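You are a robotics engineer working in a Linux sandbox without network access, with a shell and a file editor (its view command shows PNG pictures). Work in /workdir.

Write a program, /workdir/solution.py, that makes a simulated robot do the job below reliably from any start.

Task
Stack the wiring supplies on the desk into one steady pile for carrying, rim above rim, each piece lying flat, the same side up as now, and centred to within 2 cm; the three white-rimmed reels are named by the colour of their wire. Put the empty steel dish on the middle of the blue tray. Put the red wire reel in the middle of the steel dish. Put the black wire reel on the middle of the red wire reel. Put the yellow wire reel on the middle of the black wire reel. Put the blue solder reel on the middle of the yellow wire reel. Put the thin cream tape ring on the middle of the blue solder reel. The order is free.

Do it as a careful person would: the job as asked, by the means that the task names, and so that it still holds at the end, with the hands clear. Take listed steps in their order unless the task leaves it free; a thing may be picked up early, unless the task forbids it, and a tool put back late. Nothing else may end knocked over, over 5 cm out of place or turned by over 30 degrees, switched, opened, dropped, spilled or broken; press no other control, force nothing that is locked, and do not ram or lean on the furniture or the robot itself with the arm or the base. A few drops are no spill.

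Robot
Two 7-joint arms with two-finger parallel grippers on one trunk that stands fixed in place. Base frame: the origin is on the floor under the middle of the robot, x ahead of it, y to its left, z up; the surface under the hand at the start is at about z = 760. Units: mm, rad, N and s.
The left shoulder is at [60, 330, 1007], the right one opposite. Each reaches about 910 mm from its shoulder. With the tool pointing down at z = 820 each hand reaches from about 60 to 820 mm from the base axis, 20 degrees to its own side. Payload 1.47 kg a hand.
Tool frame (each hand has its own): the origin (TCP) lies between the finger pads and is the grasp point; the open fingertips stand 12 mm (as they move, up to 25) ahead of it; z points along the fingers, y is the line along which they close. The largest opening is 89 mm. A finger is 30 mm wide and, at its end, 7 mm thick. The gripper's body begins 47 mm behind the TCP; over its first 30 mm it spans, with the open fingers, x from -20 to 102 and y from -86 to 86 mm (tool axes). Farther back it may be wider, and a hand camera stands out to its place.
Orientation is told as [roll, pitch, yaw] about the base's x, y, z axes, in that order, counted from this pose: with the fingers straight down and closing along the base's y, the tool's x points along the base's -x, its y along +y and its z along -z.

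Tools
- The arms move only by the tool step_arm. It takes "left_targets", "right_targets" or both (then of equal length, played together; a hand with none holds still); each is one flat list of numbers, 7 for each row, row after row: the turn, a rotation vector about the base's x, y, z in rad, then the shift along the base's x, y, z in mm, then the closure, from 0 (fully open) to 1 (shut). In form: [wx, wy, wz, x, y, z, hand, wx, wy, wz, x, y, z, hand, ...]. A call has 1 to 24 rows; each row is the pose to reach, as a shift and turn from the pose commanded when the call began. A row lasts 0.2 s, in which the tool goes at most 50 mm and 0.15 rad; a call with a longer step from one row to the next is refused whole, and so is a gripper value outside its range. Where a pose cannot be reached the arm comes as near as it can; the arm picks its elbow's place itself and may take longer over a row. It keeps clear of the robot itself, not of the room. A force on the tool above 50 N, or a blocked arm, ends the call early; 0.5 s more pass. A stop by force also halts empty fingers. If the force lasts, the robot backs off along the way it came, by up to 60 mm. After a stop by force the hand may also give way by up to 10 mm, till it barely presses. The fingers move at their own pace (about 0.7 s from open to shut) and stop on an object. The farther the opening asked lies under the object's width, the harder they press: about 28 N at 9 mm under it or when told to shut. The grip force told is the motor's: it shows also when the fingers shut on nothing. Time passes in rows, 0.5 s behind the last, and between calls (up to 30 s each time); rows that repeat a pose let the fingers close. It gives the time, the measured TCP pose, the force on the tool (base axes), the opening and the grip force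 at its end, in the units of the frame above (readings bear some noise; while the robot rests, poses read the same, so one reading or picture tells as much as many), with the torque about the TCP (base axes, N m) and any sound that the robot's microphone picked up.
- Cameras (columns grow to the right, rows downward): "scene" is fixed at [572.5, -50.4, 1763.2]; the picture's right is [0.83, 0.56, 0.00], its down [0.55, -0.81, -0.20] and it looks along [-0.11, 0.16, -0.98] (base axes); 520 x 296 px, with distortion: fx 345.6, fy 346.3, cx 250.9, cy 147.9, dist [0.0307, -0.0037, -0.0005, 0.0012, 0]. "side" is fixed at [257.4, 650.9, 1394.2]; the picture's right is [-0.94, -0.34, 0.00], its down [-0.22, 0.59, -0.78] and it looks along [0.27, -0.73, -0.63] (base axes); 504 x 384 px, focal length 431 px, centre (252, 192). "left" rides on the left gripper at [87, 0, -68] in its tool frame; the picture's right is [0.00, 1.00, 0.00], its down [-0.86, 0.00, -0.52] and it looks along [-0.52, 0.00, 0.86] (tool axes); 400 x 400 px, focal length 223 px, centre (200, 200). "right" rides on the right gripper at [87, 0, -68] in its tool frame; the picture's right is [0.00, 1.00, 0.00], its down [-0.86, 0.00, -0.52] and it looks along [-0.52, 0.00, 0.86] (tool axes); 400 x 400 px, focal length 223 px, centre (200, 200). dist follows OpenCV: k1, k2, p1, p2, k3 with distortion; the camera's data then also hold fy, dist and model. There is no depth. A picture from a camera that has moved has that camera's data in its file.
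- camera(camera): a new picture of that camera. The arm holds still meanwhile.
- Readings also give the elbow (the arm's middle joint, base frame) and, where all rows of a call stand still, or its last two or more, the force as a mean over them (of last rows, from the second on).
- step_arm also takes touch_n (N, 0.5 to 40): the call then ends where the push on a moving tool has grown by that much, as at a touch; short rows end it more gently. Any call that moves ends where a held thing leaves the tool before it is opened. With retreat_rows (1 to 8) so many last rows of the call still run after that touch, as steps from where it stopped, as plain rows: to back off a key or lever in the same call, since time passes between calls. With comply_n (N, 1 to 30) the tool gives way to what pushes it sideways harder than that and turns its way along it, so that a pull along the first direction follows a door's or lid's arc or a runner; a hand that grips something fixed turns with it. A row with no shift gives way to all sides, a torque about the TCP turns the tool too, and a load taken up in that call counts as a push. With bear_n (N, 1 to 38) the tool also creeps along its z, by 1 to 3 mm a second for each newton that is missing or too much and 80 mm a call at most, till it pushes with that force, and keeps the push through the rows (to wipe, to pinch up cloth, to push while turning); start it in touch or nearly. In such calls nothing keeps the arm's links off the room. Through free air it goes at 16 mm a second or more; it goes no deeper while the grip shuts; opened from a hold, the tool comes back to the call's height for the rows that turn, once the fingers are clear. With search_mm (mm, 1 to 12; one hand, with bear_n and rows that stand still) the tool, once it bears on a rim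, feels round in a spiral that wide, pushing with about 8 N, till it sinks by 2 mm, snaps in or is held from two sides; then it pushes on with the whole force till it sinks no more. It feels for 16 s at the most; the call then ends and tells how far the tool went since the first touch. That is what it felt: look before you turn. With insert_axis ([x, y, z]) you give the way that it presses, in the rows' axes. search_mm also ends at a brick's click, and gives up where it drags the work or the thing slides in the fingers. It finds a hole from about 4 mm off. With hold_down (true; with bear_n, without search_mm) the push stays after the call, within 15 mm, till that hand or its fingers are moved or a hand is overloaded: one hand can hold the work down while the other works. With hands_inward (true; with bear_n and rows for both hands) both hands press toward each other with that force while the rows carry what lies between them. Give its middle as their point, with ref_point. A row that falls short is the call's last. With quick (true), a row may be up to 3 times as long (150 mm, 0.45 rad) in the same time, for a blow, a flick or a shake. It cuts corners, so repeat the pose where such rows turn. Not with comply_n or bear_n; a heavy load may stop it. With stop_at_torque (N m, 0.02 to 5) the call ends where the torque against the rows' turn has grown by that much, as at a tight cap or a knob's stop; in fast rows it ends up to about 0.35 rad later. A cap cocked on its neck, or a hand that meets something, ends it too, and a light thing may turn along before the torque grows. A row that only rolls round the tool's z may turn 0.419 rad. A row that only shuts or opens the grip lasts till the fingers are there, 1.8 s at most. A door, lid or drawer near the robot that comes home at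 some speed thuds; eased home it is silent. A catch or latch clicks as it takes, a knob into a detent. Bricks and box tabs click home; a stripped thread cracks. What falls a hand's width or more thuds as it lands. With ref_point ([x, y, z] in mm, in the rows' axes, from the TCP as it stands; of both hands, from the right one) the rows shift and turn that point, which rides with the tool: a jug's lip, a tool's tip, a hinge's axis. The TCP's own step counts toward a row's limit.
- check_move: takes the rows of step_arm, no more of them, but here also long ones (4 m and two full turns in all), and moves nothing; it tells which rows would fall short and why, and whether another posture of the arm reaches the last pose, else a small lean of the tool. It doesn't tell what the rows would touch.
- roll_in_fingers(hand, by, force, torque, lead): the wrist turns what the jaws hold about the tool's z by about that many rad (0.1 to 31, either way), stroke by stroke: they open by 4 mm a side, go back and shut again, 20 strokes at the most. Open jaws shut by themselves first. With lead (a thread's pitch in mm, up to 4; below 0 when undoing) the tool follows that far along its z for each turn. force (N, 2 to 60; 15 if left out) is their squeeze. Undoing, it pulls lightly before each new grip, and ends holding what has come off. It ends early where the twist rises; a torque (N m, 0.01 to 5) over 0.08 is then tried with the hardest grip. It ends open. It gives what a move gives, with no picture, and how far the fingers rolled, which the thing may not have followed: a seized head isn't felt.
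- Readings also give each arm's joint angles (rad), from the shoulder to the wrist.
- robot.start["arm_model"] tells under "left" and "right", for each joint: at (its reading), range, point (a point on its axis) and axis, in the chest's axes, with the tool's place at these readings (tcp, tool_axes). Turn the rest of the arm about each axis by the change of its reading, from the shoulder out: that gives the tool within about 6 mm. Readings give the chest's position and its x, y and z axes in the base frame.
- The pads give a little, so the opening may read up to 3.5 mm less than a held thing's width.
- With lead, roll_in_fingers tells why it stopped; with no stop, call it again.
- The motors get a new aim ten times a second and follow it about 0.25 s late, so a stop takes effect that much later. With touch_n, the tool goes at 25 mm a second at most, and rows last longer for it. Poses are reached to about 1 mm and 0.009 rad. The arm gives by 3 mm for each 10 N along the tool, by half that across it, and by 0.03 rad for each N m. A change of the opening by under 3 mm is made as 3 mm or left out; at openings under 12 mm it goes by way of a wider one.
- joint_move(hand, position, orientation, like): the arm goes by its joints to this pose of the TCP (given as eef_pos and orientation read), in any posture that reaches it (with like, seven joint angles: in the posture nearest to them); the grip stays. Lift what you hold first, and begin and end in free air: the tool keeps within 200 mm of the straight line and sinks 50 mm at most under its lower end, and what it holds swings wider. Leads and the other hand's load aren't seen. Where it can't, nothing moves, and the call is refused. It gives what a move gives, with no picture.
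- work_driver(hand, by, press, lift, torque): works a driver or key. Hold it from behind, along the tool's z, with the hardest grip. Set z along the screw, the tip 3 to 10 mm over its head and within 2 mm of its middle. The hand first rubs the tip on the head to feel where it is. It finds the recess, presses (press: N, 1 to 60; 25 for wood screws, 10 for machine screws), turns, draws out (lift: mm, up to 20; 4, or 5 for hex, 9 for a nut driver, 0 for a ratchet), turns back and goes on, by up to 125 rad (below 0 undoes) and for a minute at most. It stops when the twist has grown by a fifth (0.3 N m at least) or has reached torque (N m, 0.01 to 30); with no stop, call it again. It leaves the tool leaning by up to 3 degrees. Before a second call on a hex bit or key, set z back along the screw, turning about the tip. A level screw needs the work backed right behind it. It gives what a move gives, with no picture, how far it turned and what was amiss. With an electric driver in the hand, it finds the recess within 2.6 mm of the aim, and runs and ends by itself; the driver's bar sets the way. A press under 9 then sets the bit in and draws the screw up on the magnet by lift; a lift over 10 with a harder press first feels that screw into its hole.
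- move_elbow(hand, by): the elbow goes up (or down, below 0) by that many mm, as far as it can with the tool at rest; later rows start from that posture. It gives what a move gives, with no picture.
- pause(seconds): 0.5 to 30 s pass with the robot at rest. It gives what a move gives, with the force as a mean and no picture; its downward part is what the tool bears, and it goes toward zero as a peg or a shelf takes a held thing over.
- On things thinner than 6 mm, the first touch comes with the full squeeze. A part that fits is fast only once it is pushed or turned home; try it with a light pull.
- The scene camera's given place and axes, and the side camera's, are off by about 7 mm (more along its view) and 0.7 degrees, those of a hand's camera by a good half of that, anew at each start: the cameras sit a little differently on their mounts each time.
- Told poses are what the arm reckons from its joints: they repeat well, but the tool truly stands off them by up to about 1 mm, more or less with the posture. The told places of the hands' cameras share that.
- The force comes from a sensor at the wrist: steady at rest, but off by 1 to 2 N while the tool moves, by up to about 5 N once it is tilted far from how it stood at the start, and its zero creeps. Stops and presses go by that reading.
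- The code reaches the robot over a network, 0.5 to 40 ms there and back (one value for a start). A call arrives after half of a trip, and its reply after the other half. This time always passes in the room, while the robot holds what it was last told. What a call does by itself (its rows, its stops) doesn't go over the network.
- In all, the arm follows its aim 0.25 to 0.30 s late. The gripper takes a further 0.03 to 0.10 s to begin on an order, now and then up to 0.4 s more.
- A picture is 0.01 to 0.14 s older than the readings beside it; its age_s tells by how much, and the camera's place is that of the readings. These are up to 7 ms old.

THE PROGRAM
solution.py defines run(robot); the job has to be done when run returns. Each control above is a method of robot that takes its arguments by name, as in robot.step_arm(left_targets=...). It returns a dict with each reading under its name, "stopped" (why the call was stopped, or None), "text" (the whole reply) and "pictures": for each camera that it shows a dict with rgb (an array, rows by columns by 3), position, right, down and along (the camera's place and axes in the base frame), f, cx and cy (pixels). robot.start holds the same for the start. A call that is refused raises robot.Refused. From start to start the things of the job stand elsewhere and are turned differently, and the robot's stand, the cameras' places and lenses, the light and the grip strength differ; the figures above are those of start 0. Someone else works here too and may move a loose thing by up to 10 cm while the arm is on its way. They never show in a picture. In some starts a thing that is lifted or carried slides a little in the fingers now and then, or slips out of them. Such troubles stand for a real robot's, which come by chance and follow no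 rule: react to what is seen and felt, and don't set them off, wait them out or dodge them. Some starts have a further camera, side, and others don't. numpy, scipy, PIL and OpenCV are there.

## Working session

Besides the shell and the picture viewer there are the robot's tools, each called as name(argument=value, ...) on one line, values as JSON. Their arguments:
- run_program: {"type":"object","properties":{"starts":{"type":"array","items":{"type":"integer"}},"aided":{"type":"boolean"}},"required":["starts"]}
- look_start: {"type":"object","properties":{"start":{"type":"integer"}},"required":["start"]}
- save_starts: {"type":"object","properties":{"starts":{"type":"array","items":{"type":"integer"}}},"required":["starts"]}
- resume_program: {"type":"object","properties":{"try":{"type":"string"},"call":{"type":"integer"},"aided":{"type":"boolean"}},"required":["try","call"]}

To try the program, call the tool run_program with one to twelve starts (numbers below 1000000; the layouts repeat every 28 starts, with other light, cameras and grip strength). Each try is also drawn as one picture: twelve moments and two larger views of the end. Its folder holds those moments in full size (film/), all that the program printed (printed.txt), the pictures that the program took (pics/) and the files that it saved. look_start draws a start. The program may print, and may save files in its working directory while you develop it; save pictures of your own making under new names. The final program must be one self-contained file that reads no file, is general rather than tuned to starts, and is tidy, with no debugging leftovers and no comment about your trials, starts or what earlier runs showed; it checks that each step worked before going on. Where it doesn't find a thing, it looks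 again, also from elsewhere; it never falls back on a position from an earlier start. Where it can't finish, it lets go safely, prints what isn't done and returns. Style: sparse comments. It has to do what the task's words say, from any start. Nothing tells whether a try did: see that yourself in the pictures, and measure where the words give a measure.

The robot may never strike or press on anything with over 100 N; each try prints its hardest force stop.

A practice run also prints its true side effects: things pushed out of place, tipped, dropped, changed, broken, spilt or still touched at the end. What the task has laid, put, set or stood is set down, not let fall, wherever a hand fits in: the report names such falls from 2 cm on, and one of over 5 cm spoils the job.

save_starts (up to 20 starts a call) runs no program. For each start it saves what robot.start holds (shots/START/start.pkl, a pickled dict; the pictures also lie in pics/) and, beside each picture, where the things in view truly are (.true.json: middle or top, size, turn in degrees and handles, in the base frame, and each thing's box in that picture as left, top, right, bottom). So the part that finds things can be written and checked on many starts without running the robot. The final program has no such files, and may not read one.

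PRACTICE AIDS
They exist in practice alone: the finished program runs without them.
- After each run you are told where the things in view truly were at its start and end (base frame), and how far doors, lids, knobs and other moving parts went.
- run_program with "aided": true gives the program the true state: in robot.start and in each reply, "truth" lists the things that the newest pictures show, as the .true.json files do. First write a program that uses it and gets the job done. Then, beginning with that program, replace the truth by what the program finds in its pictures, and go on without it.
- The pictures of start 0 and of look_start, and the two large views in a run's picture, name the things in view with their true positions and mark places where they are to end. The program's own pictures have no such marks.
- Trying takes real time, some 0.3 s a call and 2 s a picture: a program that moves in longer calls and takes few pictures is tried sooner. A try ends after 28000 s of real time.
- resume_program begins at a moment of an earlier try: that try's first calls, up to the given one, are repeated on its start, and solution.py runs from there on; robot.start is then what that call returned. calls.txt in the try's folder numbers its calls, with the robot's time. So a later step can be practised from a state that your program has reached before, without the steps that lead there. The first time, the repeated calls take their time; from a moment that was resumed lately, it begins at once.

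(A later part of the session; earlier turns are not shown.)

run_program(starts=[0,1,11,18,25,5,6,13,21,10,16,20], aided=true)

```text
start 0: the program ran to its end; ended at 37 s after 32 calls; force stops 0; side effects: none; picture: runs/006_start0/film.png
truly, at the start (base frame, mm): steel dish middle [408.0, 169.0, 776.0], turned -32.0 degrees; parts tray middle [490.0, -20.0, 770.0], turned 90.0 degrees; wire reel middle [608.0, 42.0, 776.0], turned 145.0 degrees; wire reel middle [494.0, -149.0, 776.0], turned 57.0 degrees; wire reel middle [652.0, -72.0, 776.0], turned -37.0 degrees; solder reel middle [319.0, -18.0, 773.0], turned -108.0 degrees; tape roll middle [827.0, 124.0, 762.0], turned 13.0 degrees; microfibre cloth middle [447.0, -418.0, 761.0], its own corners [[548.0, -498.0, 761.0], [529.0, -322.0, 761.0], [352.0, -340.0, 761.0], [371.0, -516.0, 761.0]], 100% lying open; screen wipe middle [649.0, -416.0, 761.0], its own corners [[675.0, -417.0, 763.0], [666.0, -397.0, 763.0], [624.0, -416.0, 761.0], [633.0, -436.0, 761.0]], 100% lying open; charging lead middle [517.0, 281.0, 762.0]; charging lead plug middle [598.0, 236.0, 763.0], turned -82.0 degrees; screen wipe middle [625.0, 150.0, 763.0], its own corners [[649.0, 134.0, 762.0], [646.0, 169.0, 762.0], [601.0, 166.0, 767.0], [605.0, 131.0, 771.0]], 100% lying open; screen wipe middle [628.0, 129.0, 762.0], its own corners [[668.0, 123.0, 760.0], [620.0, 168.0, 761.0], [590.0, 134.0, 771.0], [636.0, 89.0, 762.0]], 100% lying open; screen wipe middle [651.0, 121.0, 761.0], its own corners [[689.0, 108.0, 761.0], [678.0, 151.0, 760.0], [614.0, 134.0, 765.0], [625.0, 91.0, 763.0]], 100% lying open; lens film card middle [621.0, 330.0, 761.0], turned 75.0 degrees; lens protector pack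 middle [718.0, 254.0, 807.0], turned 105.0 degrees
truly, at the end (base frame, mm): steel dish middle [408.0, 169.0, 776.0], turned -32.0 degrees; parts tray middle [490.0, -20.0, 770.0], turned 90.0 degrees; wire reel middle [608.0, 42.0, 776.0], turned 145.0 degrees; wire reel middle [494.0, -149.0, 776.0], turned 57.0 degrees; wire reel middle [652.0, -72.0, 776.0], turned -37.0 degrees; solder reel middle [319.0, -18.0, 773.0], turned -108.0 degrees; tape roll middle [827.0, 124.0, 762.0], turned 13.0 degrees; lens protector pack middle [718.0, 254.0, 807.0], turned 105.0 degrees; camera glass sleeve middle [733.0, 283.0, 804.0], turned 94.0 degrees; watch glass sleeve middle [750.0, 270.0, 796.0], turned 94.0 degrees; lens film card middle [621.0, 330.0, 761.0], turned 75.0 degrees; charging lead plug middle [598.0, 236.0, 763.0], turned -82.0 degrees; dust sticker sheet middle [700.0, 346.0, 769.0], its own corners [[714.0, 334.0, 769.0], [708.0, 363.0, 769.0], [686.0, 358.0, 769.0], [693.0, 329.0, 769.0]], 100% lying open; flip phone glass sleeve middle [658.0, 371.0, 767.0], turned 86.0 degrees; screen protector sleeve middle [627.0, 378.0, 765.0], turned 84.0 degrees; screen protector sleeve middle [606.0, 375.0, 763.0], turned 85.0 degrees
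truly, parts that move: second drone motor bell turns from 0 (shut) to 360 (open) degrees: 0 at the start, 0 to 0 on the way, 0 at the end; first drone motor bell turns from 0 (shut) to 360 (open) degrees: -0 at the start, -0 to -0 on the way, -0 at the end
l t 31.9 [635.1 110.8 982.9] err [ 0.1  0.8 -2.1] 0.004 w 88.8 0.0 F [-0.2, 0.3, 0.0] elb [ 197.  270. 1264.] q7 -2.512  []

start 1: the program ran to its end; ended at 36 s after 32 calls; force stops 0; side effects: none; picture: runs/006_start1/film.png
truly, at the start (base frame, mm): steel dish middle [403.0, 223.0, 776.0], turned 172.0 degrees; parts tray middle [363.0, -223.0, 770.0], turned 67.0 degrees; wire reel middle [604.0, -1.0, 776.0], turned -167.0 degrees; wire reel middle [510.0, -190.0, 776.0], turned 90.0 degrees; wire reel middle [597.0, -160.0, 776.0], turned -91.0 degrees; solder reel middle [337.0, -48.0, 773.0], turned -1.0 degrees; tape roll middle [837.0, 282.0, 762.0], turned -17.0 degrees; charging lead middle [517.0, 281.0, 762.0]; charging lead plug middle [598.0, 236.0, 763.0], turned -82.0 degrees; screen wipe middle [625.0, 150.0, 763.0], its own corners [[649.0, 134.0, 762.0], [646.0, 169.0, 762.0], [601.0, 166.0, 767.0], [605.0, 131.0, 771.0]], 100% lying open; screen wipe middle [628.0, 129.0, 762.0], its own corners [[668.0, 123.0, 760.0], [620.0, 168.0, 761.0], [590.0, 134.0, 771.0], [636.0, 89.0, 762.0]], 100% lying open; screen wipe middle [651.0, 121.0, 761.0], its own corners [[689.0, 108.0, 761.0], [678.0, 151.0, 760.0], [614.0, 134.0, 765.0], [625.0, 91.0, 763.0]], 100% lying open; lens film card middle [621.0, 330.0, 761.0], turned 75.0 degrees; lens protector pack middle [718.0, 254.0, 807.0], turned 105.0 degrees; suction cup middle [722.0, 127.0, 770.0], turned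 90.0 degrees; screen protector sleeve middle [606.0, 375.0, 763.0], turned 85.0 degrees
truly, at the end (base frame, mm): steel dish middle [403.0, 223.0, 776.0], turned 172.0 degrees; parts tray middle [363.0, -223.0, 770.0], turned 67.0 degrees; wire reel middle [604.0, -1.0, 776.0], turned -167.0 degrees; wire reel middle [510.0, -190.0, 776.0], turned 90.0 degrees; wire reel middle [597.0, -160.0, 776.0], turned -91.0 degrees; solder reel middle [337.0, -48.0, 773.0], turned -1.0 degrees; tape roll middle [837.0, 282.0, 762.0], turned -17.0 degrees; lens protector pack middle [718.0, 254.0, 807.0], turned 105.0 degrees; camera glass sleeve middle [733.0, 283.0, 804.0], turned 94.0 degrees; watch glass sleeve middle [750.0, 270.0, 796.0], turned 94.0 degrees; lens film card middle [621.0, 330.0, 761.0], turned 75.0 degrees; dust sticker sheet middle [700.0, 346.0, 769.0], its own corners [[714.0, 334.0, 769.0], [708.0, 363.0, 769.0], [686.0, 358.0, 769.0], [693.0, 329.0, 769.0]], 100% lying open; charging lead plug middle [598.0, 236.0, 763.0], turned -82.0 degrees; flip phone glass sleeve middle [658.0, 371.0, 767.0], turned 86.0 degrees; screen protector sleeve middle [627.0, 378.0, 765.0], turned 84.0 degrees; screen protector sleeve middle [606.0, 375.0, 763.0], turned 85.0 degrees
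truly, parts that move: second drone motor bell turns from 0 (shut) to 360 (open) degrees: 0 at the start, 0 to 0 on the way, 0 at the end; first drone motor bell turns from 0 (shut) to 360 (open) degrees: -0 at the start, -0 to -0 on the way, -0 at the end

start 11: the program ran to its end; ended at 38 s after 32 calls; force stops 0; side effects: none; picture: runs/006_start11/film.png
truly, at the start (base frame, mm): steel dish middle [474.0, 229.0, 776.0], turned 60.0 degrees; parts tray middle [339.0, -75.0, 770.0], turned 175.0 degrees; wire reel middle [620.0, 50.0, 776.0], turned 90.0 degrees; wire reel middle [414.0, -213.0, 776.0], turned 151.0 degrees; wire reel middle [618.0, -177.0, 776.0], turned 17.0 degrees; solder reel middle [333.0, 39.0, 773.0], turned -162.0 degrees; tape roll middle [828.0, 251.0, 762.0], turned 131.0 degrees; charging lead middle [517.0, 331.0, 762.0]; screen wipe middle [625.0, 200.0, 763.0], its own corners [[649.0, 184.0, 762.0], [646.0, 219.0, 762.0], [601.0, 216.0, 767.0], [605.0, 181.0, 771.0]], 100% lying open; screen wipe middle [628.0, 179.0, 762.0], its own corners [[668.0, 173.0, 760.0], [620.0, 218.0, 761.0], [590.0, 184.0, 771.0], [636.0, 139.0, 762.0]], 100% lying open; charging lead plug middle [598.0, 286.0, 763.0], turned -82.0 degrees; screen wipe middle [651.0, 171.0, 761.0], its own corners [[689.0, 158.0, 761.0], [678.0, 201.0, 760.0], [614.0, 184.0, 765.0], [625.0, 141.0, 763.0]], 100% lying open; microfibre cloth middle [447.0, -368.0, 761.0], its own corners [[548.0, -448.0, 761.0], [529.0, -272.0, 761.0], [352.0, -290.0, 761.0], [371.0, -466.0, 761.0]], 100% lying open; lens film card middle [621.0, 380.0, 761.0], turned 75.0 degrees; lens protector pack middle [718.0, 304.0, 807.0], turned 105.0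 degrees; suction cup middle [722.0, 177.0, 770.0], turned 90.0 degrees
truly, at the end (base frame, mm): steel dish middle [474.0, 229.0, 776.0], turned 60.0 degrees; parts tray middle [339.0, -75.0, 770.0], turned 175.0 degrees; wire reel middle [620.0, 50.0, 776.0], turned 90.0 degrees; wire reel middle [414.0, -213.0, 776.0], turned 151.0 degrees; wire reel middle [618.0, -177.0, 776.0], turned 17.0 degrees; solder reel middle [333.0, 39.0, 773.0], turned -162.0 degrees; tape roll middle [828.0, 251.0, 762.0], turned 131.0 degrees; lens protector pack middle [718.0, 304.0, 807.0], turned 105.0 degrees; camera glass sleeve middle [733.0, 333.0, 804.0], turned 94.0 degrees; watch glass sleeve middle [750.0, 320.0, 796.0], turned 94.0 degrees; charging lead plug middle [598.0, 286.0, 763.0], turned -82.0 degrees; phone charger middle [734.0, 242.0, 770.0], turned 88.0 degrees; screen wipe middle [625.0, 200.0, 763.0], its own corners [[649.0, 184.0, 762.0], [646.0, 219.0, 762.0], [601.0, 216.0, 767.0], [605.0, 181.0, 771.0]], 100% lying open; packet rack middle [741.0, 318.0, 773.0], turned 105.0 degrees; lens film card middle [621.0, 380.0, 761.0], turned 75.0 degrees; dust sticker sheet middle [700.0, 396.0, 769.0], its own corners [[714.0, 384.0, 769.0], [707.0, 413.0, 769.0], [686.0, 408.0, 769.0], [693.0, 379.0, 769.0]], 100% lying open
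truly, parts that move: flight stack case lid turns from 0 (shut) to 170 (open) degrees: -0 at the start, -0 to -0 on the way, -0 at the end; first drone motor bell turns from 0 (shut) to 360 (open) degrees: -0 at the start, -0 to -0 on the way, -0 at the end; second drone motor bell turns from 0 (shut) to 360 (open) degrees: 0 at the start, 0 to 0 on the way, 0 at the end

start 18: the program ran to its end; ended at 37 s after 32 calls; force stops 0; side effects: none; picture: runs/006_start18/film.png
truly, at the start (base frame, mm): steel dish middle [474.0, 218.0, 776.0], turned -174.0 degrees; parts tray middle [492.0, -74.0, 770.0], turned 80.0 degrees; wire reel middle [605.0, -35.0, 776.0], turned -170.0 degrees; wire reel middle [423.0, -203.0, 776.0], turned -102.0 degrees; wire reel middle [610.0, -130.0, 776.0], turned 90.0 degrees; solder reel middle [364.0, -68.0, 773.0], turned 57.0 degrees; tape roll middle [836.0, 6.0, 762.0], turned -140.0 degrees; microfibre cloth middle [447.0, -418.0, 761.0], its own corners [[548.0, -498.0, 761.0], [529.0, -322.0, 761.0], [352.0, -340.0, 761.0], [371.0, -516.0, 761.0]], 100% lying open; charging lead middle [517.0, 281.0, 762.0]; charging lead plug middle [598.0, 236.0, 763.0], turned -82.0 degrees; screen wipe middle [625.0, 150.0, 763.0], its own corners [[649.0, 134.0, 762.0], [646.0, 169.0, 762.0], [601.0, 166.0, 767.0], [605.0, 131.0, 771.0]], 100% lying open; screen wipe middle [628.0, 129.0, 762.0], its own corners [[668.0, 123.0, 760.0], [620.0, 168.0, 761.0], [590.0, 134.0, 771.0], [636.0, 89.0, 762.0]], 100% lying open; screen wipe middle [649.0, -416.0, 761.0], its own corners [[675.0, -417.0, 763.0], [666.0, -397.0, 763.0], [624.0, -416.0, 761.0], [633.0, -436.0, 761.0]], 100% lying open; screen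 wipe middle [651.0, 121.0, 761.0], its own corners [[689.0, 108.0, 761.0], [678.0, 151.0, 760.0], [614.0, 134.0, 765.0], [625.0, 91.0, 763.0]], 100% lying open; lens film card middle [621.0, 330.0, 761.0], turned 75.0 degrees; lens protector pack middle [718.0, 254.0, 807.0], turned 105.0 degrees
truly, at the end (base frame, mm): steel dish middle [474.0, 218.0, 776.0], turned -174.0 degrees; parts tray middle [492.0, -74.0, 770.0], turned 80.0 degrees; wire reel middle [605.0, -35.0, 776.0], turned -170.0 degrees; wire reel middle [423.0, -203.0, 776.0], turned -102.0 degrees; wire reel middle [610.0, -130.0, 776.0], turned 90.0 degrees; solder reel middle [364.0, -68.0, 773.0], turned 57.0 degrees; tape roll middle [836.0, 6.0, 762.0], turned -140.0 degrees; lens protector pack middle [718.0, 254.0, 807.0], turned 105.0 degrees; camera glass sleeve middle [733.0, 283.0, 804.0], turned 94.0 degrees; watch glass sleeve middle [750.0, 270.0, 796.0], turned 94.0 degrees; lens film card middle [621.0, 330.0, 761.0], turned 75.0 degrees; charging lead plug middle [598.0, 236.0, 763.0], turned -82.0 degrees; dust sticker sheet middle [700.0, 346.0, 769.0], its own corners [[714.0, 334.0, 769.0], [708.0, 363.0, 769.0], [686.0, 358.0, 769.0], [693.0, 329.0, 769.0]], 100% lying open; flip phone glass sleeve middle [658.0, 371.0, 767.0], turned 86.0 degrees; screen protector sleeve middle [627.0, 378.0, 765.0], turned 84.0 degrees; screen protector sleeve middle [606.0, 375.0, 763.0], turned 85.0 degrees
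truly, parts that move: second drone motor bell turns from 0 (shut) to 360 (open) degrees: 0 at the start, 0 to 0 on the way, 0 at the end; first drone motor bell turns from 0 (shut) to 360 (open) degrees: -0 at the start, -0 to -0 on the way, -0 at the end

start 25: the program ran to its end; ended at 39 s after 32 calls; force stops 0; side effects: none; picture: runs/006_start25/film.png
truly, at the start (base frame, mm): steel dish middle [534.0, 134.0, 776.0], turned 95.0 degrees; parts tray middle [490.0, -70.0, 770.0], turned 90.0 degrees; wire reel middle [614.0, -15.0, 776.0], turned -51.0 degrees; wire reel middle [424.0, -220.0, 776.0], turned -162.0 degrees; wire reel middle [647.0, -154.0, 776.0], turned -20.0 degrees; solder reel middle [392.0, -111.0, 773.0], turned 167.0 degrees; tape roll middle [844.0, 192.0, 762.0], turned -158.0 degrees; microfibre cloth middle [447.0, -468.0, 761.0], its own corners [[548.0, -548.0, 761.0], [529.0, -372.0, 761.0], [352.0, -390.0, 761.0], [371.0, -566.0, 761.0]], 100% lying open; screen wipe middle [649.0, -466.0, 761.0], its own corners [[675.0, -467.0, 763.0], [666.0, -447.0, 763.0], [624.0, -466.0, 761.0], [633.0, -486.0, 761.0]], 100% lying open; charging lead middle [517.0, 231.0, 762.0]; charging lead plug middle [598.0, 186.0, 763.0], turned -82.0 degrees; screen wipe middle [625.0, 100.0, 763.0], its own corners [[649.0, 84.0, 762.0], [646.0, 119.0, 762.0], [601.0, 116.0, 767.0], [605.0, 81.0, 771.0]], 100% lying open; screen wipe middle [628.0, 79.0, 762.0], its own corners [[668.0, 73.0, 760.0], [620.0, 118.0, 761.0], [590.0, 84.0, 771.0], [636.0, 39.0, 762.0]], 100% lying open; lens film card middle [621.0, 280.0, 761.0], turned 75.0 degrees; screen protector sleeve middle [606.0, 325.0, 763.0], turned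 85.0 degrees; screen wipe middle [651.0, 71.0, 761.0], its own corners [[689.0, 58.0, 761.0], [678.0, 101.0, 760.0], [614.0, 84.0, 765.0], [625.0, 41.0, 763.0]], 100% lying open
truly, at the end (base frame, mm): steel dish middle [534.0, 134.0, 776.0], turned 95.0 degrees; parts tray middle [490.0, -70.0, 770.0], turned 90.0 degrees; wire reel middle [614.0, -15.0, 776.0], turned -51.0 degrees; wire reel middle [424.0, -220.0, 776.0], turned -162.0 degrees; wire reel middle [647.0, -154.0, 776.0], turned -20.0 degrees; solder reel middle [392.0, -111.0, 773.0], turned 167.0 degrees; tape roll middle [844.0, 192.0, 762.0], turned -158.0 degrees; camera glass sleeve middle [733.0, 233.0, 804.0], turned 94.0 degrees; lens protector pack middle [718.0, 204.0, 807.0], turned 105.0 degrees; flip phone glass sleeve middle [658.0, 321.0, 767.0], turned 86.0 degrees; screen protector sleeve middle [627.0, 328.0, 765.0], turned 84.0 degrees; lens film card middle [621.0, 280.0, 761.0], turned 75.0 degrees; dust sticker sheet middle [700.0, 296.0, 769.0], its own corners [[714.0, 284.0, 769.0], [708.0, 313.0, 769.0], [686.0, 308.0, 769.0], [693.0, 279.0, 769.0]], 100% lying open; screen protector sleeve middle [606.0, 325.0, 763.0], turned 85.0 degrees; watch glass sleeve middle [750.0, 220.0, 796.0], turned 94.0 degrees; wet wipe box middle [741.0, 331.0, 777.0], turned 93.0 degrees
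truly, parts that move: channel dial turns from 0 (shut) to 180 (open) degrees: 0 at the start, 0 to 0 on the way, 0 at the end

start 5: the program ran to its end; ended at 39 s after 32 calls; force stops 0; side effects: none; picture: runs/006_start5/film.png
truly, at the start (base frame, mm): steel dish middle [296.0, 144.0, 776.0], turned -125.0 degrees; parts tray middle [410.0, -72.0, 770.0], turned -4.0 degrees; wire reel middle [570.0, 0.0, 776.0], turned 90.0 degrees; wire reel middle [384.0, -199.0, 776.0], turned 71.0 degrees; wire reel middle [571.0, -111.0, 776.0], turned -17.0 degrees; solder reel middle [289.0, 14.0, 773.0], turned 115.0 degrees; tape roll middle [598.0, 208.0, 762.0], turned 134.0 degrees; charging lead middle [467.0, 281.0, 762.0]; charging lead plug middle [548.0, 236.0, 763.0], turned -82.0 degrees; screen wipe middle [575.0, 150.0, 763.0], its own corners [[599.0, 134.0, 762.0], [596.0, 169.0, 762.0], [551.0, 166.0, 767.0], [555.0, 131.0, 771.0]], 100% lying open; screen wipe middle [578.0, 129.0, 762.0], its own corners [[618.0, 123.0, 760.0], [570.0, 168.0, 761.0], [540.0, 134.0, 771.0], [586.0, 89.0, 762.0]], 100% lying open; screen wipe middle [601.0, 121.0, 761.0], its own corners [[639.0, 108.0, 761.0], [628.0, 151.0, 760.0], [564.0, 134.0, 765.0], [575.0, 91.0, 763.0]], 100% lying open; lens protector pack middle [668.0, 254.0, 807.0], turned 105.0 degrees; lens film card middle [571.0, 330.0, 761.0], turned 75.0 degrees; camera glass sleeve middle [683.0, 283.0, 804.0], turned 94.0 degrees; screen protector sleeve middle [556.0, 375.0, 763.0], turned 85.0 degrees
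truly, at the end (base frame, mm): steel dish middle [296.0, 144.0, 776.0], turned -125.0 degrees; parts tray middle [410.0, -72.0, 770.0], turned -4.0 degrees; wire reel middle [570.0, 0.0, 776.0], turned 90.0 degrees; wire reel middle [384.0, -199.0, 776.0], turned 71.0 degrees; wire reel middle [571.0, -111.0, 776.0], turned -17.0 degrees; solder reel middle [289.0, 14.0, 773.0], turned 115.0 degrees; tape roll middle [598.0, 208.0, 762.0], turned 134.0 degrees; lens protector pack middle [668.0, 254.0, 807.0], turned 105.0 degrees; camera glass sleeve middle [683.0, 283.0, 804.0], turned 94.0 degrees; watch glass sleeve middle [700.0, 270.0, 796.0], turned 94.0 degrees; dust sticker sheet middle [650.0, 346.0, 769.0], its own corners [[664.0, 334.0, 769.0], [658.0, 363.0, 769.0], [636.0, 358.0, 769.0], [643.0, 329.0, 769.0]], 100% lying open; packet rack middle [691.0, 268.0, 773.0], turned 105.0 degrees; flip phone glass sleeve middle [608.0, 371.0, 767.0], turned 86.0 degrees; wet wipe box middle [691.0, 381.0, 777.0], turned 93.0 degrees; lens film card middle [571.0, 330.0, 761.0], turned 75.0 degrees; phone charger middle [684.0, 192.0, 770.0], turned 88.0 degrees
truly, parts that move: channel dial turns from 0 (shut) to 180 (open) degrees: 0 at the start, 0 to 0 on the way, 0 at the end; flight stack case lid turns from 0 (shut) to 170 (open) degrees: -0 at the start, -0 to -0 on the way, -0 at the end; first drone motor bell turns from 0 (shut) to 360 (open) degrees: -0 at the start, -0 to -0 on the way, -0 at the end; second drone motor bell turns from 0 (shut) to 360 (open) degrees: 0 at the start, 0 to 0 on the way, 0 at the end

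start 6: the program ran to its end; ended at 37 s after 32 calls; force stops 0; side effects: none; picture: runs/006_start6/film.png
truly, at the start (base frame, mm): steel dish middle [460.0, 220.0, 776.0], turned 42.0 degrees; parts tray middle [401.0, -198.0, 770.0], turned -1.0 degrees; wire reel middle [683.0, -69.0, 776.0], turned -131.0 degrees; wire reel middle [556.0, -182.0, 776.0], turned -15.0 degrees; wire reel middle [653.0, -167.0, 776.0], turned 106.0 degrees; solder reel middle [358.0, 17.0, 773.0], turned 115.0 degrees; tape roll middle [546.0, 42.0, 762.0], turned -160.0 degrees; charging lead middle [567.0, 281.0, 762.0]; charging lead plug middle [648.0, 236.0, 763.0], turned -82.0 degrees; microfibre cloth middle [497.0, -418.0, 761.0], its own corners [[598.0, -498.0, 761.0], [579.0, -322.0, 761.0], [402.0, -340.0, 761.0], [421.0, -516.0, 761.0]], 100% lying open; screen wipe middle [675.0, 150.0, 763.0], its own corners [[699.0, 134.0, 762.0], [696.0, 169.0, 762.0], [651.0, 166.0, 767.0], [655.0, 131.0, 771.0]], 100% lying open; screen wipe middle [678.0, 129.0, 762.0], its own corners [[718.0, 123.0, 760.0], [670.0, 168.0, 761.0], [640.0, 134.0, 771.0], [686.0, 89.0, 762.0]], 100% lying open; screen wipe middle [701.0, 121.0, 761.0], its own corners [[739.0, 108.0, 761.0], [728.0, 151.0, 760.0], [664.0, 134.0, 765.0], [675.0, 91.0, 763.0]], 100% lying open; lens film card middle [671.0, 330.0, 761.0], turned 75.0 degrees; screen protector sleeve middle [656.0, 375.0, 763.0], turned 85.0 degrees; lens protector pack middle [768.0, 254.0, 807.0], turned 105.0 degrees
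truly, at the end (base frame, mm): steel dish middle [460.0, 220.0, 776.0], turned 42.0 degrees; parts tray middle [401.0, -198.0, 770.0], turned -1.0 degrees; wire reel middle [683.0, -69.0, 776.0], turned -131.0 degrees; wire reel middle [556.0, -182.0, 776.0], turned -15.0 degrees; wire reel middle [653.0, -167.0, 776.0], turned 106.0 degrees; solder reel middle [358.0, 17.0, 773.0], turned 115.0 degrees; tape roll middle [546.0, 42.0, 762.0], turned -160.0 degrees; lens protector pack middle [768.0, 254.0, 807.0], turned 105.0 degrees; charging lead plug middle [648.0, 236.0, 763.0], turned -82.0 degrees; lens film card middle [671.0, 330.0, 761.0], turned 75.0 degrees; charging lead middle [567.0, 281.0, 762.0]; camera glass sleeve middle [783.0, 283.0, 804.0], turned 94.0 degrees; screen protector sleeve middle [656.0, 375.0, 763.0], turned 85.0 degrees; screen protector sleeve middle [677.0, 378.0, 765.0], turned 84.0 degrees; flip phone glass sleeve middle [708.0, 371.0, 767.0], turned 86.0 degrees; dust sticker sheet middle [750.0, 346.0, 769.0], its own corners [[764.0, 334.0, 769.0], [758.0, 363.0, 769.0], [736.0, 358.0, 769.0], [743.0, 329.0, 769.0]], 100% lying open

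start 13: the program ran to its end; ended at 38 s after 32 calls; force stops 0; side effects: none; picture: runs/006_start13/film.png
truly, at the start (base frame, mm): steel dish middle [321.0, 32.0, 776.0], turned 6.0 degrees; parts tray middle [440.0, -70.0, 770.0], turned 90.0 degrees; wire reel middle [538.0, -61.0, 776.0], turned -6.0 degrees; wire reel middle [463.0, -196.0, 776.0], turned 149.0 degrees; wire reel middle [637.0, -173.0, 776.0], turned 77.0 degrees; solder reel middle [341.0, -61.0, 773.0], turned 80.0 degrees; tape roll middle [498.0, 67.0, 762.0], turned 72.0 degrees; charging lead middle [467.0, 231.0, 762.0]; charging lead plug middle [548.0, 186.0, 763.0], turned -82.0 degrees; screen wipe middle [575.0, 100.0, 763.0], its own corners [[599.0, 84.0, 762.0], [596.0, 119.0, 762.0], [551.0, 116.0, 767.0], [555.0, 81.0, 771.0]], 100% lying open; screen wipe middle [578.0, 79.0, 762.0], its own corners [[618.0, 73.0, 760.0], [570.0, 118.0, 761.0], [540.0, 84.0, 771.0], [586.0, 39.0, 762.0]], 100% lying open; screen wipe middle [601.0, 71.0, 761.0], its own corners [[639.0, 58.0, 761.0], [628.0, 101.0, 760.0], [564.0, 84.0, 765.0], [575.0, 41.0, 763.0]], 100% lying open; lens protector pack middle [668.0, 204.0, 807.0], turned 105.0 degrees; lens film card middle [571.0, 280.0, 761.0], turned 75.0 degrees; microfibre cloth middle [397.0, -468.0, 761.0], its own corners [[498.0, -548.0, 761.0], [479.0, -372.0, 761.0], [302.0, -390.0, 761.0], [321.0, -566.0, 761.0]], 100% lying open; camera glass sleeve middle [683.0, 233.0, 804.0], turned 94.0 degrees
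truly, at the end (base frame, mm): steel dish middle [321.0, 32.0, 776.0], turned 6.0 degrees; parts tray middle [440.0, -70.0, 770.0], turned 90.0 degrees; wire reel middle [538.0, -61.0, 776.0], turned -6.0 degrees; wire reel middle [463.0, -196.0, 776.0], turned 149.0 degrees; wire reel middle [637.0, -173.0, 776.0], turned 77.0 degrees; solder reel middle [341.0, -61.0, 773.0], turned 80.0 degrees; tape roll middle [498.0, 67.0, 762.0], turned 72.0 degrees; camera glass sleeve middle [683.0, 233.0, 804.0], turned 94.0 degrees; lens protector pack middle [668.0, 204.0, 807.0], turned 105.0 degrees; watch glass sleeve middle [700.0, 220.0, 796.0], turned 94.0 degrees; dust sticker sheet middle [650.0, 296.0, 769.0], its own corners [[664.0, 284.0, 769.0], [658.0, 313.0, 769.0], [636.0, 308.0, 769.0], [643.0, 279.0, 769.0]], 100% lying open; wet wipe box middle [691.0, 331.0, 777.0], turned 93.0 degrees; flip phone glass sleeve middle [608.0, 321.0, 767.0], turned 86.0 degrees; screen protector sleeve middle [577.0, 328.0, 765.0], turned 84.0 degrees; lens film card middle [571.0, 280.0, 761.0], turned 75.0 degrees; packet rack middle [691.0, 218.0, 773.0], turned 105.0 degrees
truly, parts that move: channel dial turns from 0 (shut) to 180 (open) degrees: 0 at the start, 0 to 0 on the way, 0 at the end; flight stack case lid turns from 0 (shut) to 170 (open) degrees: -0 at the start, -0 to -0 on the way, -0 at the end; second drone motor bell turns from 0 (shut) to 360 (open) degrees: 0 at the start, 0 to 0 on the way, 0 at the end; first drone motor bell turns from 0 (shut) to 360 (open) degrees: -0 at the start, -0 to -0 on the way, -0 at the end

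start 21: the program ran to its end; ended at 39 s after 32 calls; force stops 0; side effects: none; picture: runs/006_start21/film.png
truly, at the start (base frame, mm): steel dish middle [288.0, 220.0, 776.0], turned -127.0 degrees; parts tray middle [293.0, -247.0, 770.0], turned -59.0 degrees; wire reel middle [554.0, -111.0, 776.0], turned -162.0 degrees; wire reel middle [443.0, -289.0, 776.0], turned -140.0 degrees; wire reel middle [588.0, -233.0, 776.0], turned -179.0 degrees; solder reel middle [258.0, -104.0, 773.0], turned 50.0 degrees; tape roll middle [674.0, -51.0, 762.0], turned 55.0 degrees; charging lead middle [467.0, 181.0, 762.0]; charging lead plug middle [548.0, 136.0, 763.0], turned -82.0 degrees; screen wipe middle [575.0, 50.0, 763.0], its own corners [[599.0, 34.0, 762.0], [596.0, 69.0, 762.0], [551.0, 66.0, 767.0], [555.0, 31.0, 771.0]], 100% lying open; screen wipe middle [578.0, 29.0, 762.0], its own corners [[618.0, 23.0, 760.0], [570.0, 68.0, 761.0], [540.0, 34.0, 771.0], [586.0, -11.0, 762.0]], 100% lying open; screen wipe middle [601.0, 21.0, 761.0], its own corners [[639.0, 8.0, 761.0], [628.0, 51.0, 760.0], [564.0, 34.0, 765.0], [575.0, -9.0, 763.0]], 100% lying open; lens protector pack middle [668.0, 154.0, 807.0], turned 105.0 degrees; lens film card middle [571.0, 230.0, 761.0], turned 75.0 degrees; microfibre cloth middle [397.0, -518.0, 761.0], its own corners [[498.0, -598.0, 761.0], [479.0, -422.0, 761.0], [302.0, -440.0, 761.0], [321.0, -616.0, 761.0]], 100% lying open; screen protector sleeve middle [556.0, 275.0, 763.0], turned 85.0 degrees
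truly, at the end (base frame, mm): steel dish middle [288.0, 220.0, 776.0], turned -127.0 degrees; parts tray middle [293.0, -247.0, 770.0], turned -59.0 degrees; wire reel middle [554.0, -111.0, 776.0], turned -162.0 degrees; wire reel middle [443.0, -289.0, 776.0], turned -140.0 degrees; wire reel middle [588.0, -233.0, 776.0], turned -179.0 degrees; solder reel middle [258.0, -104.0, 773.0], turned 50.0 degrees; tape roll middle [674.0, -51.0, 762.0], turned 55.0 degrees; meter power switch middle [514.0, 440.0, 987.0], turned to -18.0 degrees (shut -18.0, open 18.0); camera glass sleeve middle [683.0, 183.0, 804.0], turned 94.0 degrees; wet wipe box middle [691.0, 281.0, 777.0], turned 93.0 degrees; flip phone glass sleeve middle [608.0, 271.0, 767.0], turned 86.0 degrees; dust sticker sheet middle [650.0, 246.0, 769.0], its own corners [[664.0, 234.0, 769.0], [658.0, 263.0, 769.0], [636.0, 258.0, 769.0], [643.0, 229.0, 769.0]], 100% lying open; radio transmitter middle [729.0, 485.0, 965.0], turned 94.0 degrees; lens protector pack middle [668.0, 154.0, 807.0], turned 105.0 degrees; screen protector sleeve middle [577.0, 278.0, 765.0], turned 84.0 degrees; channel dial middle [515.0, 486.0, 985.0], turned to 0.0 degrees (shut 0.0, open 180.0)
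truly, parts that move: meter power switch turns from -18 (shut) to 18 (open) degrees: -18 at the start, -18 to -18 on the way, -18 at the end; channel dial turns from 0 (shut) to 180 (open) degrees: 0 at the start, 0 to 0 on the way, 0 at the end; second drone motor bell turns from 0 (shut) to 360 (open) degrees: 0 at the start, 0 to 0 on the way, 0 at the end

start 10: the program ran to its end; ended at 38 s after 32 calls; force stops 0; side effects: none; picture: runs/006_start10/film.png
truly, at the start (base frame, mm): steel dish middle [469.0, 208.0, 776.0], turned -116.0 degrees; parts tray middle [414.0, 57.0, 770.0], turned -117.0 degrees; wire reel middle [570.0, 0.0, 776.0], turned 90.0 degrees; wire reel middle [405.0, -185.0, 776.0], turned -15.0 degrees; wire reel middle [605.0, -137.0, 776.0], turned -5.0 degrees; solder reel middle [243.0, -1.0, 773.0], turned 88.0 degrees; tape roll middle [538.0, 70.0, 762.0], turned 120.0 degrees; screen wipe middle [575.0, 150.0, 763.0], its own corners [[599.0, 134.0, 762.0], [596.0, 169.0, 762.0], [551.0, 166.0, 767.0], [555.0, 131.0, 771.0]], 100% lying open; screen wipe middle [578.0, 129.0, 762.0], its own corners [[618.0, 123.0, 760.0], [570.0, 168.0, 761.0], [540.0, 134.0, 771.0], [586.0, 89.0, 762.0]], 100% lying open; charging lead plug middle [548.0, 236.0, 763.0], turned -82.0 degrees; charging lead middle [467.0, 281.0, 762.0]; screen wipe middle [601.0, 121.0, 761.0], its own corners [[639.0, 108.0, 761.0], [628.0, 151.0, 760.0], [564.0, 134.0, 765.0], [575.0, 91.0, 763.0]], 100% lying open; lens protector pack middle [668.0, 254.0, 807.0], turned 105.0 degrees; suction cup middle [672.0, 127.0, 770.0], turned 90.0 degrees; lens film card middle [571.0, 330.0, 761.0], turned 75.0 degrees; phone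 charger middle [684.0, 192.0, 770.0], turned 88.0 degrees
truly, at the end (base frame, mm): steel dish middle [469.0, 208.0, 776.0], turned -116.0 degrees; parts tray middle [414.0, 57.0, 770.0], turned -117.0 degrees; wire reel middle [570.0, 0.0, 776.0], turned 90.0 degrees; wire reel middle [405.0, -185.0, 776.0], turned -15.0 degrees; wire reel middle [605.0, -137.0, 776.0], turned -5.0 degrees; solder reel middle [243.0, -1.0, 773.0], turned 88.0 degrees; tape roll middle [538.0, 70.0, 762.0], turned 120.0 degrees; lens protector pack middle [668.0, 254.0, 807.0], turned 105.0 degrees; camera glass sleeve middle [683.0, 283.0, 804.0], turned 94.0 degrees; watch glass sleeve middle [700.0, 270.0, 796.0], turned 94.0 degrees; dust sticker sheet middle [650.0, 346.0, 769.0], its own corners [[664.0, 334.0, 769.0], [658.0, 363.0, 769.0], [636.0, 358.0, 769.0], [643.0, 329.0, 769.0]], 100% lying open; packet rack middle [691.0, 268.0, 773.0], turned 105.0 degrees; flip phone glass sleeve middle [608.0, 371.0, 767.0], turned 86.0 degrees; wet wipe box middle [691.0, 381.0, 777.0], turned 93.0 degrees; lens film card middle [571.0, 330.0, 761.0], turned 75.0 degrees; phone charger middle [684.0, 192.0, 770.0], turned 88.0 degrees
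truly, parts that move: flight stack case lid turns from 0 (shut) to 170 (open) degrees: -0 at the start, -0 to -0 on the way, -0 at the end; first drone motor bell turns from 0 (shut) to 360 (open) degrees: -0 at the start, -0 to -0 on the way, -0 at the end; second drone motor bell turns from 0 (shut) to 360 (open) degrees: 0 at the start, 0 to 0 on the way, 0 at the end

start 16: the program ran to its end; ended at 39 s after 32 calls; force stops 0; side effects: none; picture: runs/006_start16/film.png
truly, at the start (base frame, mm): steel dish middle [308.0, 209.0, 776.0], turned -166.0 degrees; parts tray middle [490.0, -70.0, 770.0], turned 90.0 degrees; wire reel middle [607.0, -77.0, 776.0], turned 61.0 degrees; wire reel middle [451.0, -245.0, 776.0], turned -116.0 degrees; wire reel middle [658.0, -228.0, 776.0], turned -106.0 degrees; solder reel middle [344.0, -179.0, 773.0], turned 152.0 degrees; tape roll middle [632.0, 143.0, 762.0], turned 84.0 degrees; charging lead middle [517.0, 231.0, 762.0]; charging lead plug middle [598.0, 186.0, 763.0], turned -82.0 degrees; screen wipe middle [625.0, 100.0, 764.0], its own corners [[649.0, 84.0, 764.0], [646.0, 119.0, 762.0], [601.0, 116.0, 766.0], [605.0, 81.0, 772.0]], 100% lying open; screen wipe middle [628.0, 79.0, 762.0], its own corners [[668.0, 73.0, 760.0], [620.0, 118.0, 761.0], [590.0, 84.0, 771.0], [636.0, 39.0, 762.0]], 100% lying open; screen wipe middle [651.0, 71.0, 761.0], its own corners [[689.0, 58.0, 761.0], [677.0, 101.0, 762.0], [614.0, 84.0, 765.0], [625.0, 41.0, 763.0]], 100% lying open; lens film card middle [621.0, 280.0, 761.0], turned 75.0 degrees; lens protector pack middle [718.0, 204.0, 807.0], turned 105.0 degrees; screen protector sleeve middle [606.0, 325.0, 763.0], turned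 85.0 degrees; screen protector sleeve middle [627.0, 328.0, 765.0], turned 84.0 degrees
truly, at the end (base frame, mm): steel dish middle [308.0, 209.0, 776.0], turned -166.0 degrees; parts tray middle [490.0, -70.0, 770.0], turned 90.0 degrees; wire reel middle [607.0, -77.0, 776.0], turned 61.0 degrees; wire reel middle [451.0, -245.0, 776.0], turned -116.0 degrees; wire reel middle [658.0, -228.0, 776.0], turned -106.0 degrees; solder reel middle [344.0, -179.0, 773.0], turned 152.0 degrees; tape roll middle [632.0, 143.0, 762.0], turned 84.0 degrees; camera glass sleeve middle [733.0, 233.0, 804.0], turned 94.0 degrees; lens protector pack middle [718.0, 204.0, 807.0], turned 105.0 degrees; flip phone glass sleeve middle [658.0, 321.0, 767.0], turned 86.0 degrees; screen protector sleeve middle [627.0, 328.0, 765.0], turned 84.0 degrees; lens film card middle [621.0, 280.0, 761.0], turned 75.0 degrees; dust sticker sheet middle [700.0, 296.0, 769.0], its own corners [[714.0, 284.0, 769.0], [708.0, 313.0, 769.0], [686.0, 308.0, 769.0], [693.0, 279.0, 769.0]], 100% lying open; screen protector sleeve middle [606.0, 325.0, 763.0], turned 85.0 degrees; watch glass sleeve middle [750.0, 220.0, 796.0], turned 94.0 degrees; wet wipe box middle [741.0, 331.0, 777.0], turned 93.0 degrees
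truly, parts that move: channel dial turns from 0 (shut) to 180 (open) degrees: 0 at the start, 0 to 0 on the way, 0 at the end

start 20: the program ran to its end; ended at 39 s after 32 calls; force stops 0; side effects: none; picture: runs/006_start20/film.png
truly, at the start (base frame, mm): steel dish middle [357.0, 258.0, 776.0], turned 120.0 degrees; parts tray middle [490.0, 30.0, 770.0], turned 90.0 degrees; wire reel middle [603.0, 91.0, 776.0], turned 68.0 degrees; wire reel middle [510.0, -116.0, 776.0], turned -82.0 degrees; wire reel middle [658.0, -85.0, 776.0], turned -47.0 degrees; solder reel middle [355.0, -15.0, 773.0], turned 101.0 degrees; tape roll middle [648.0, 253.0, 762.0], turned -110.0 degrees; charging lead middle [517.0, 331.0, 762.0]; charging lead plug middle [598.0, 286.0, 763.0], turned -82.0 degrees; screen wipe middle [625.0, 200.0, 763.0], its own corners [[649.0, 183.0, 762.0], [646.0, 219.0, 762.0], [601.0, 216.0, 767.0], [605.0, 181.0, 771.0]], 100% lying open; screen wipe middle [628.0, 178.0, 762.0], its own corners [[668.0, 173.0, 760.0], [620.0, 218.0, 761.0], [590.0, 184.0, 771.0], [636.0, 139.0, 762.0]], 100% lying open; screen wipe middle [651.0, 171.0, 761.0], its own corners [[689.0, 158.0, 761.0], [678.0, 200.0, 760.0], [614.0, 183.0, 765.0], [625.0, 141.0, 763.0]], 100% lying open; lens protector pack middle [718.0, 304.0, 807.0], turned 105.0 degrees; lens film card middle [621.0, 379.0, 761.0], turned 75.0 degrees; phone charger middle [734.0, 242.0, 770.0], turned 88.0 degrees; suction cup middle [722.0, 177.0, 770.0], turned 90.0 degrees
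truly, at the end (base frame, mm): steel dish middle [357.0, 258.0, 776.0], turned 120.0 degrees; parts tray middle [490.0, 30.0, 770.0], turned 90.0 degrees; wire reel middle [603.0, 91.0, 776.0], turned 68.0 degrees; wire reel middle [510.0, -116.0, 776.0], turned -82.0 degrees; wire reel middle [658.0, -85.0, 776.0], turned -47.0 degrees; solder reel middle [355.0, -15.0, 773.0], turned 101.0 degrees; tape roll middle [648.0, 253.0, 762.0], turned -110.0 degrees; lens protector pack middle [718.0, 304.0, 807.0], turned 105.0 degrees; camera glass sleeve middle [734.0, 333.0, 804.0], turned 94.0 degrees; watch glass sleeve middle [750.0, 320.0, 796.0], turned 94.0 degrees; charging lead plug middle [598.0, 286.0, 763.0], turned -82.0 degrees; phone charger middle [734.0, 242.0, 770.0], turned 88.0 degrees; screen wipe middle [625.0, 200.0, 763.0], its own corners [[649.0, 183.0, 762.0], [646.0, 219.0, 762.0], [601.0, 216.0, 767.0], [605.0, 181.0, 771.0]], 100% lying open; packet rack middle [741.0, 318.0, 773.0], turned 105.0 degrees; lens film card middle [621.0, 379.0, 761.0], turned 75.0 degrees; dust sticker sheet middle [700.0, 396.0, 769.0], its own corners [[714.0, 384.0, 769.0], [708.0, 413.0, 769.0], [686.0, 408.0, 769.0], [693.0, 379.0, 769.0]], 100% lying open
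truly, parts that move: flight stack case lid turns from 0 (shut) to 170 (open) degrees: -0 at the start, -0 to -0 on the way, -0 at the end; first drone motor bell turns from 0 (shut) to 360 (open) degrees: -0 at the start, -0 to -0 on the way, -0 at the end; second drone motor bell turns from 0 (shut) to 360 (open) degrees: 0 at the start, 0 to 0 on the way, 0 at the end
l t 32.8 [636.1 111.7 984.9] err [ 1.1  1.7 -0.1] 0.005 w 88.7 0.1 F [-0.1, 0.6, -0.5] elb [ 174.  206. 1252.] q7 -2.752  []
```

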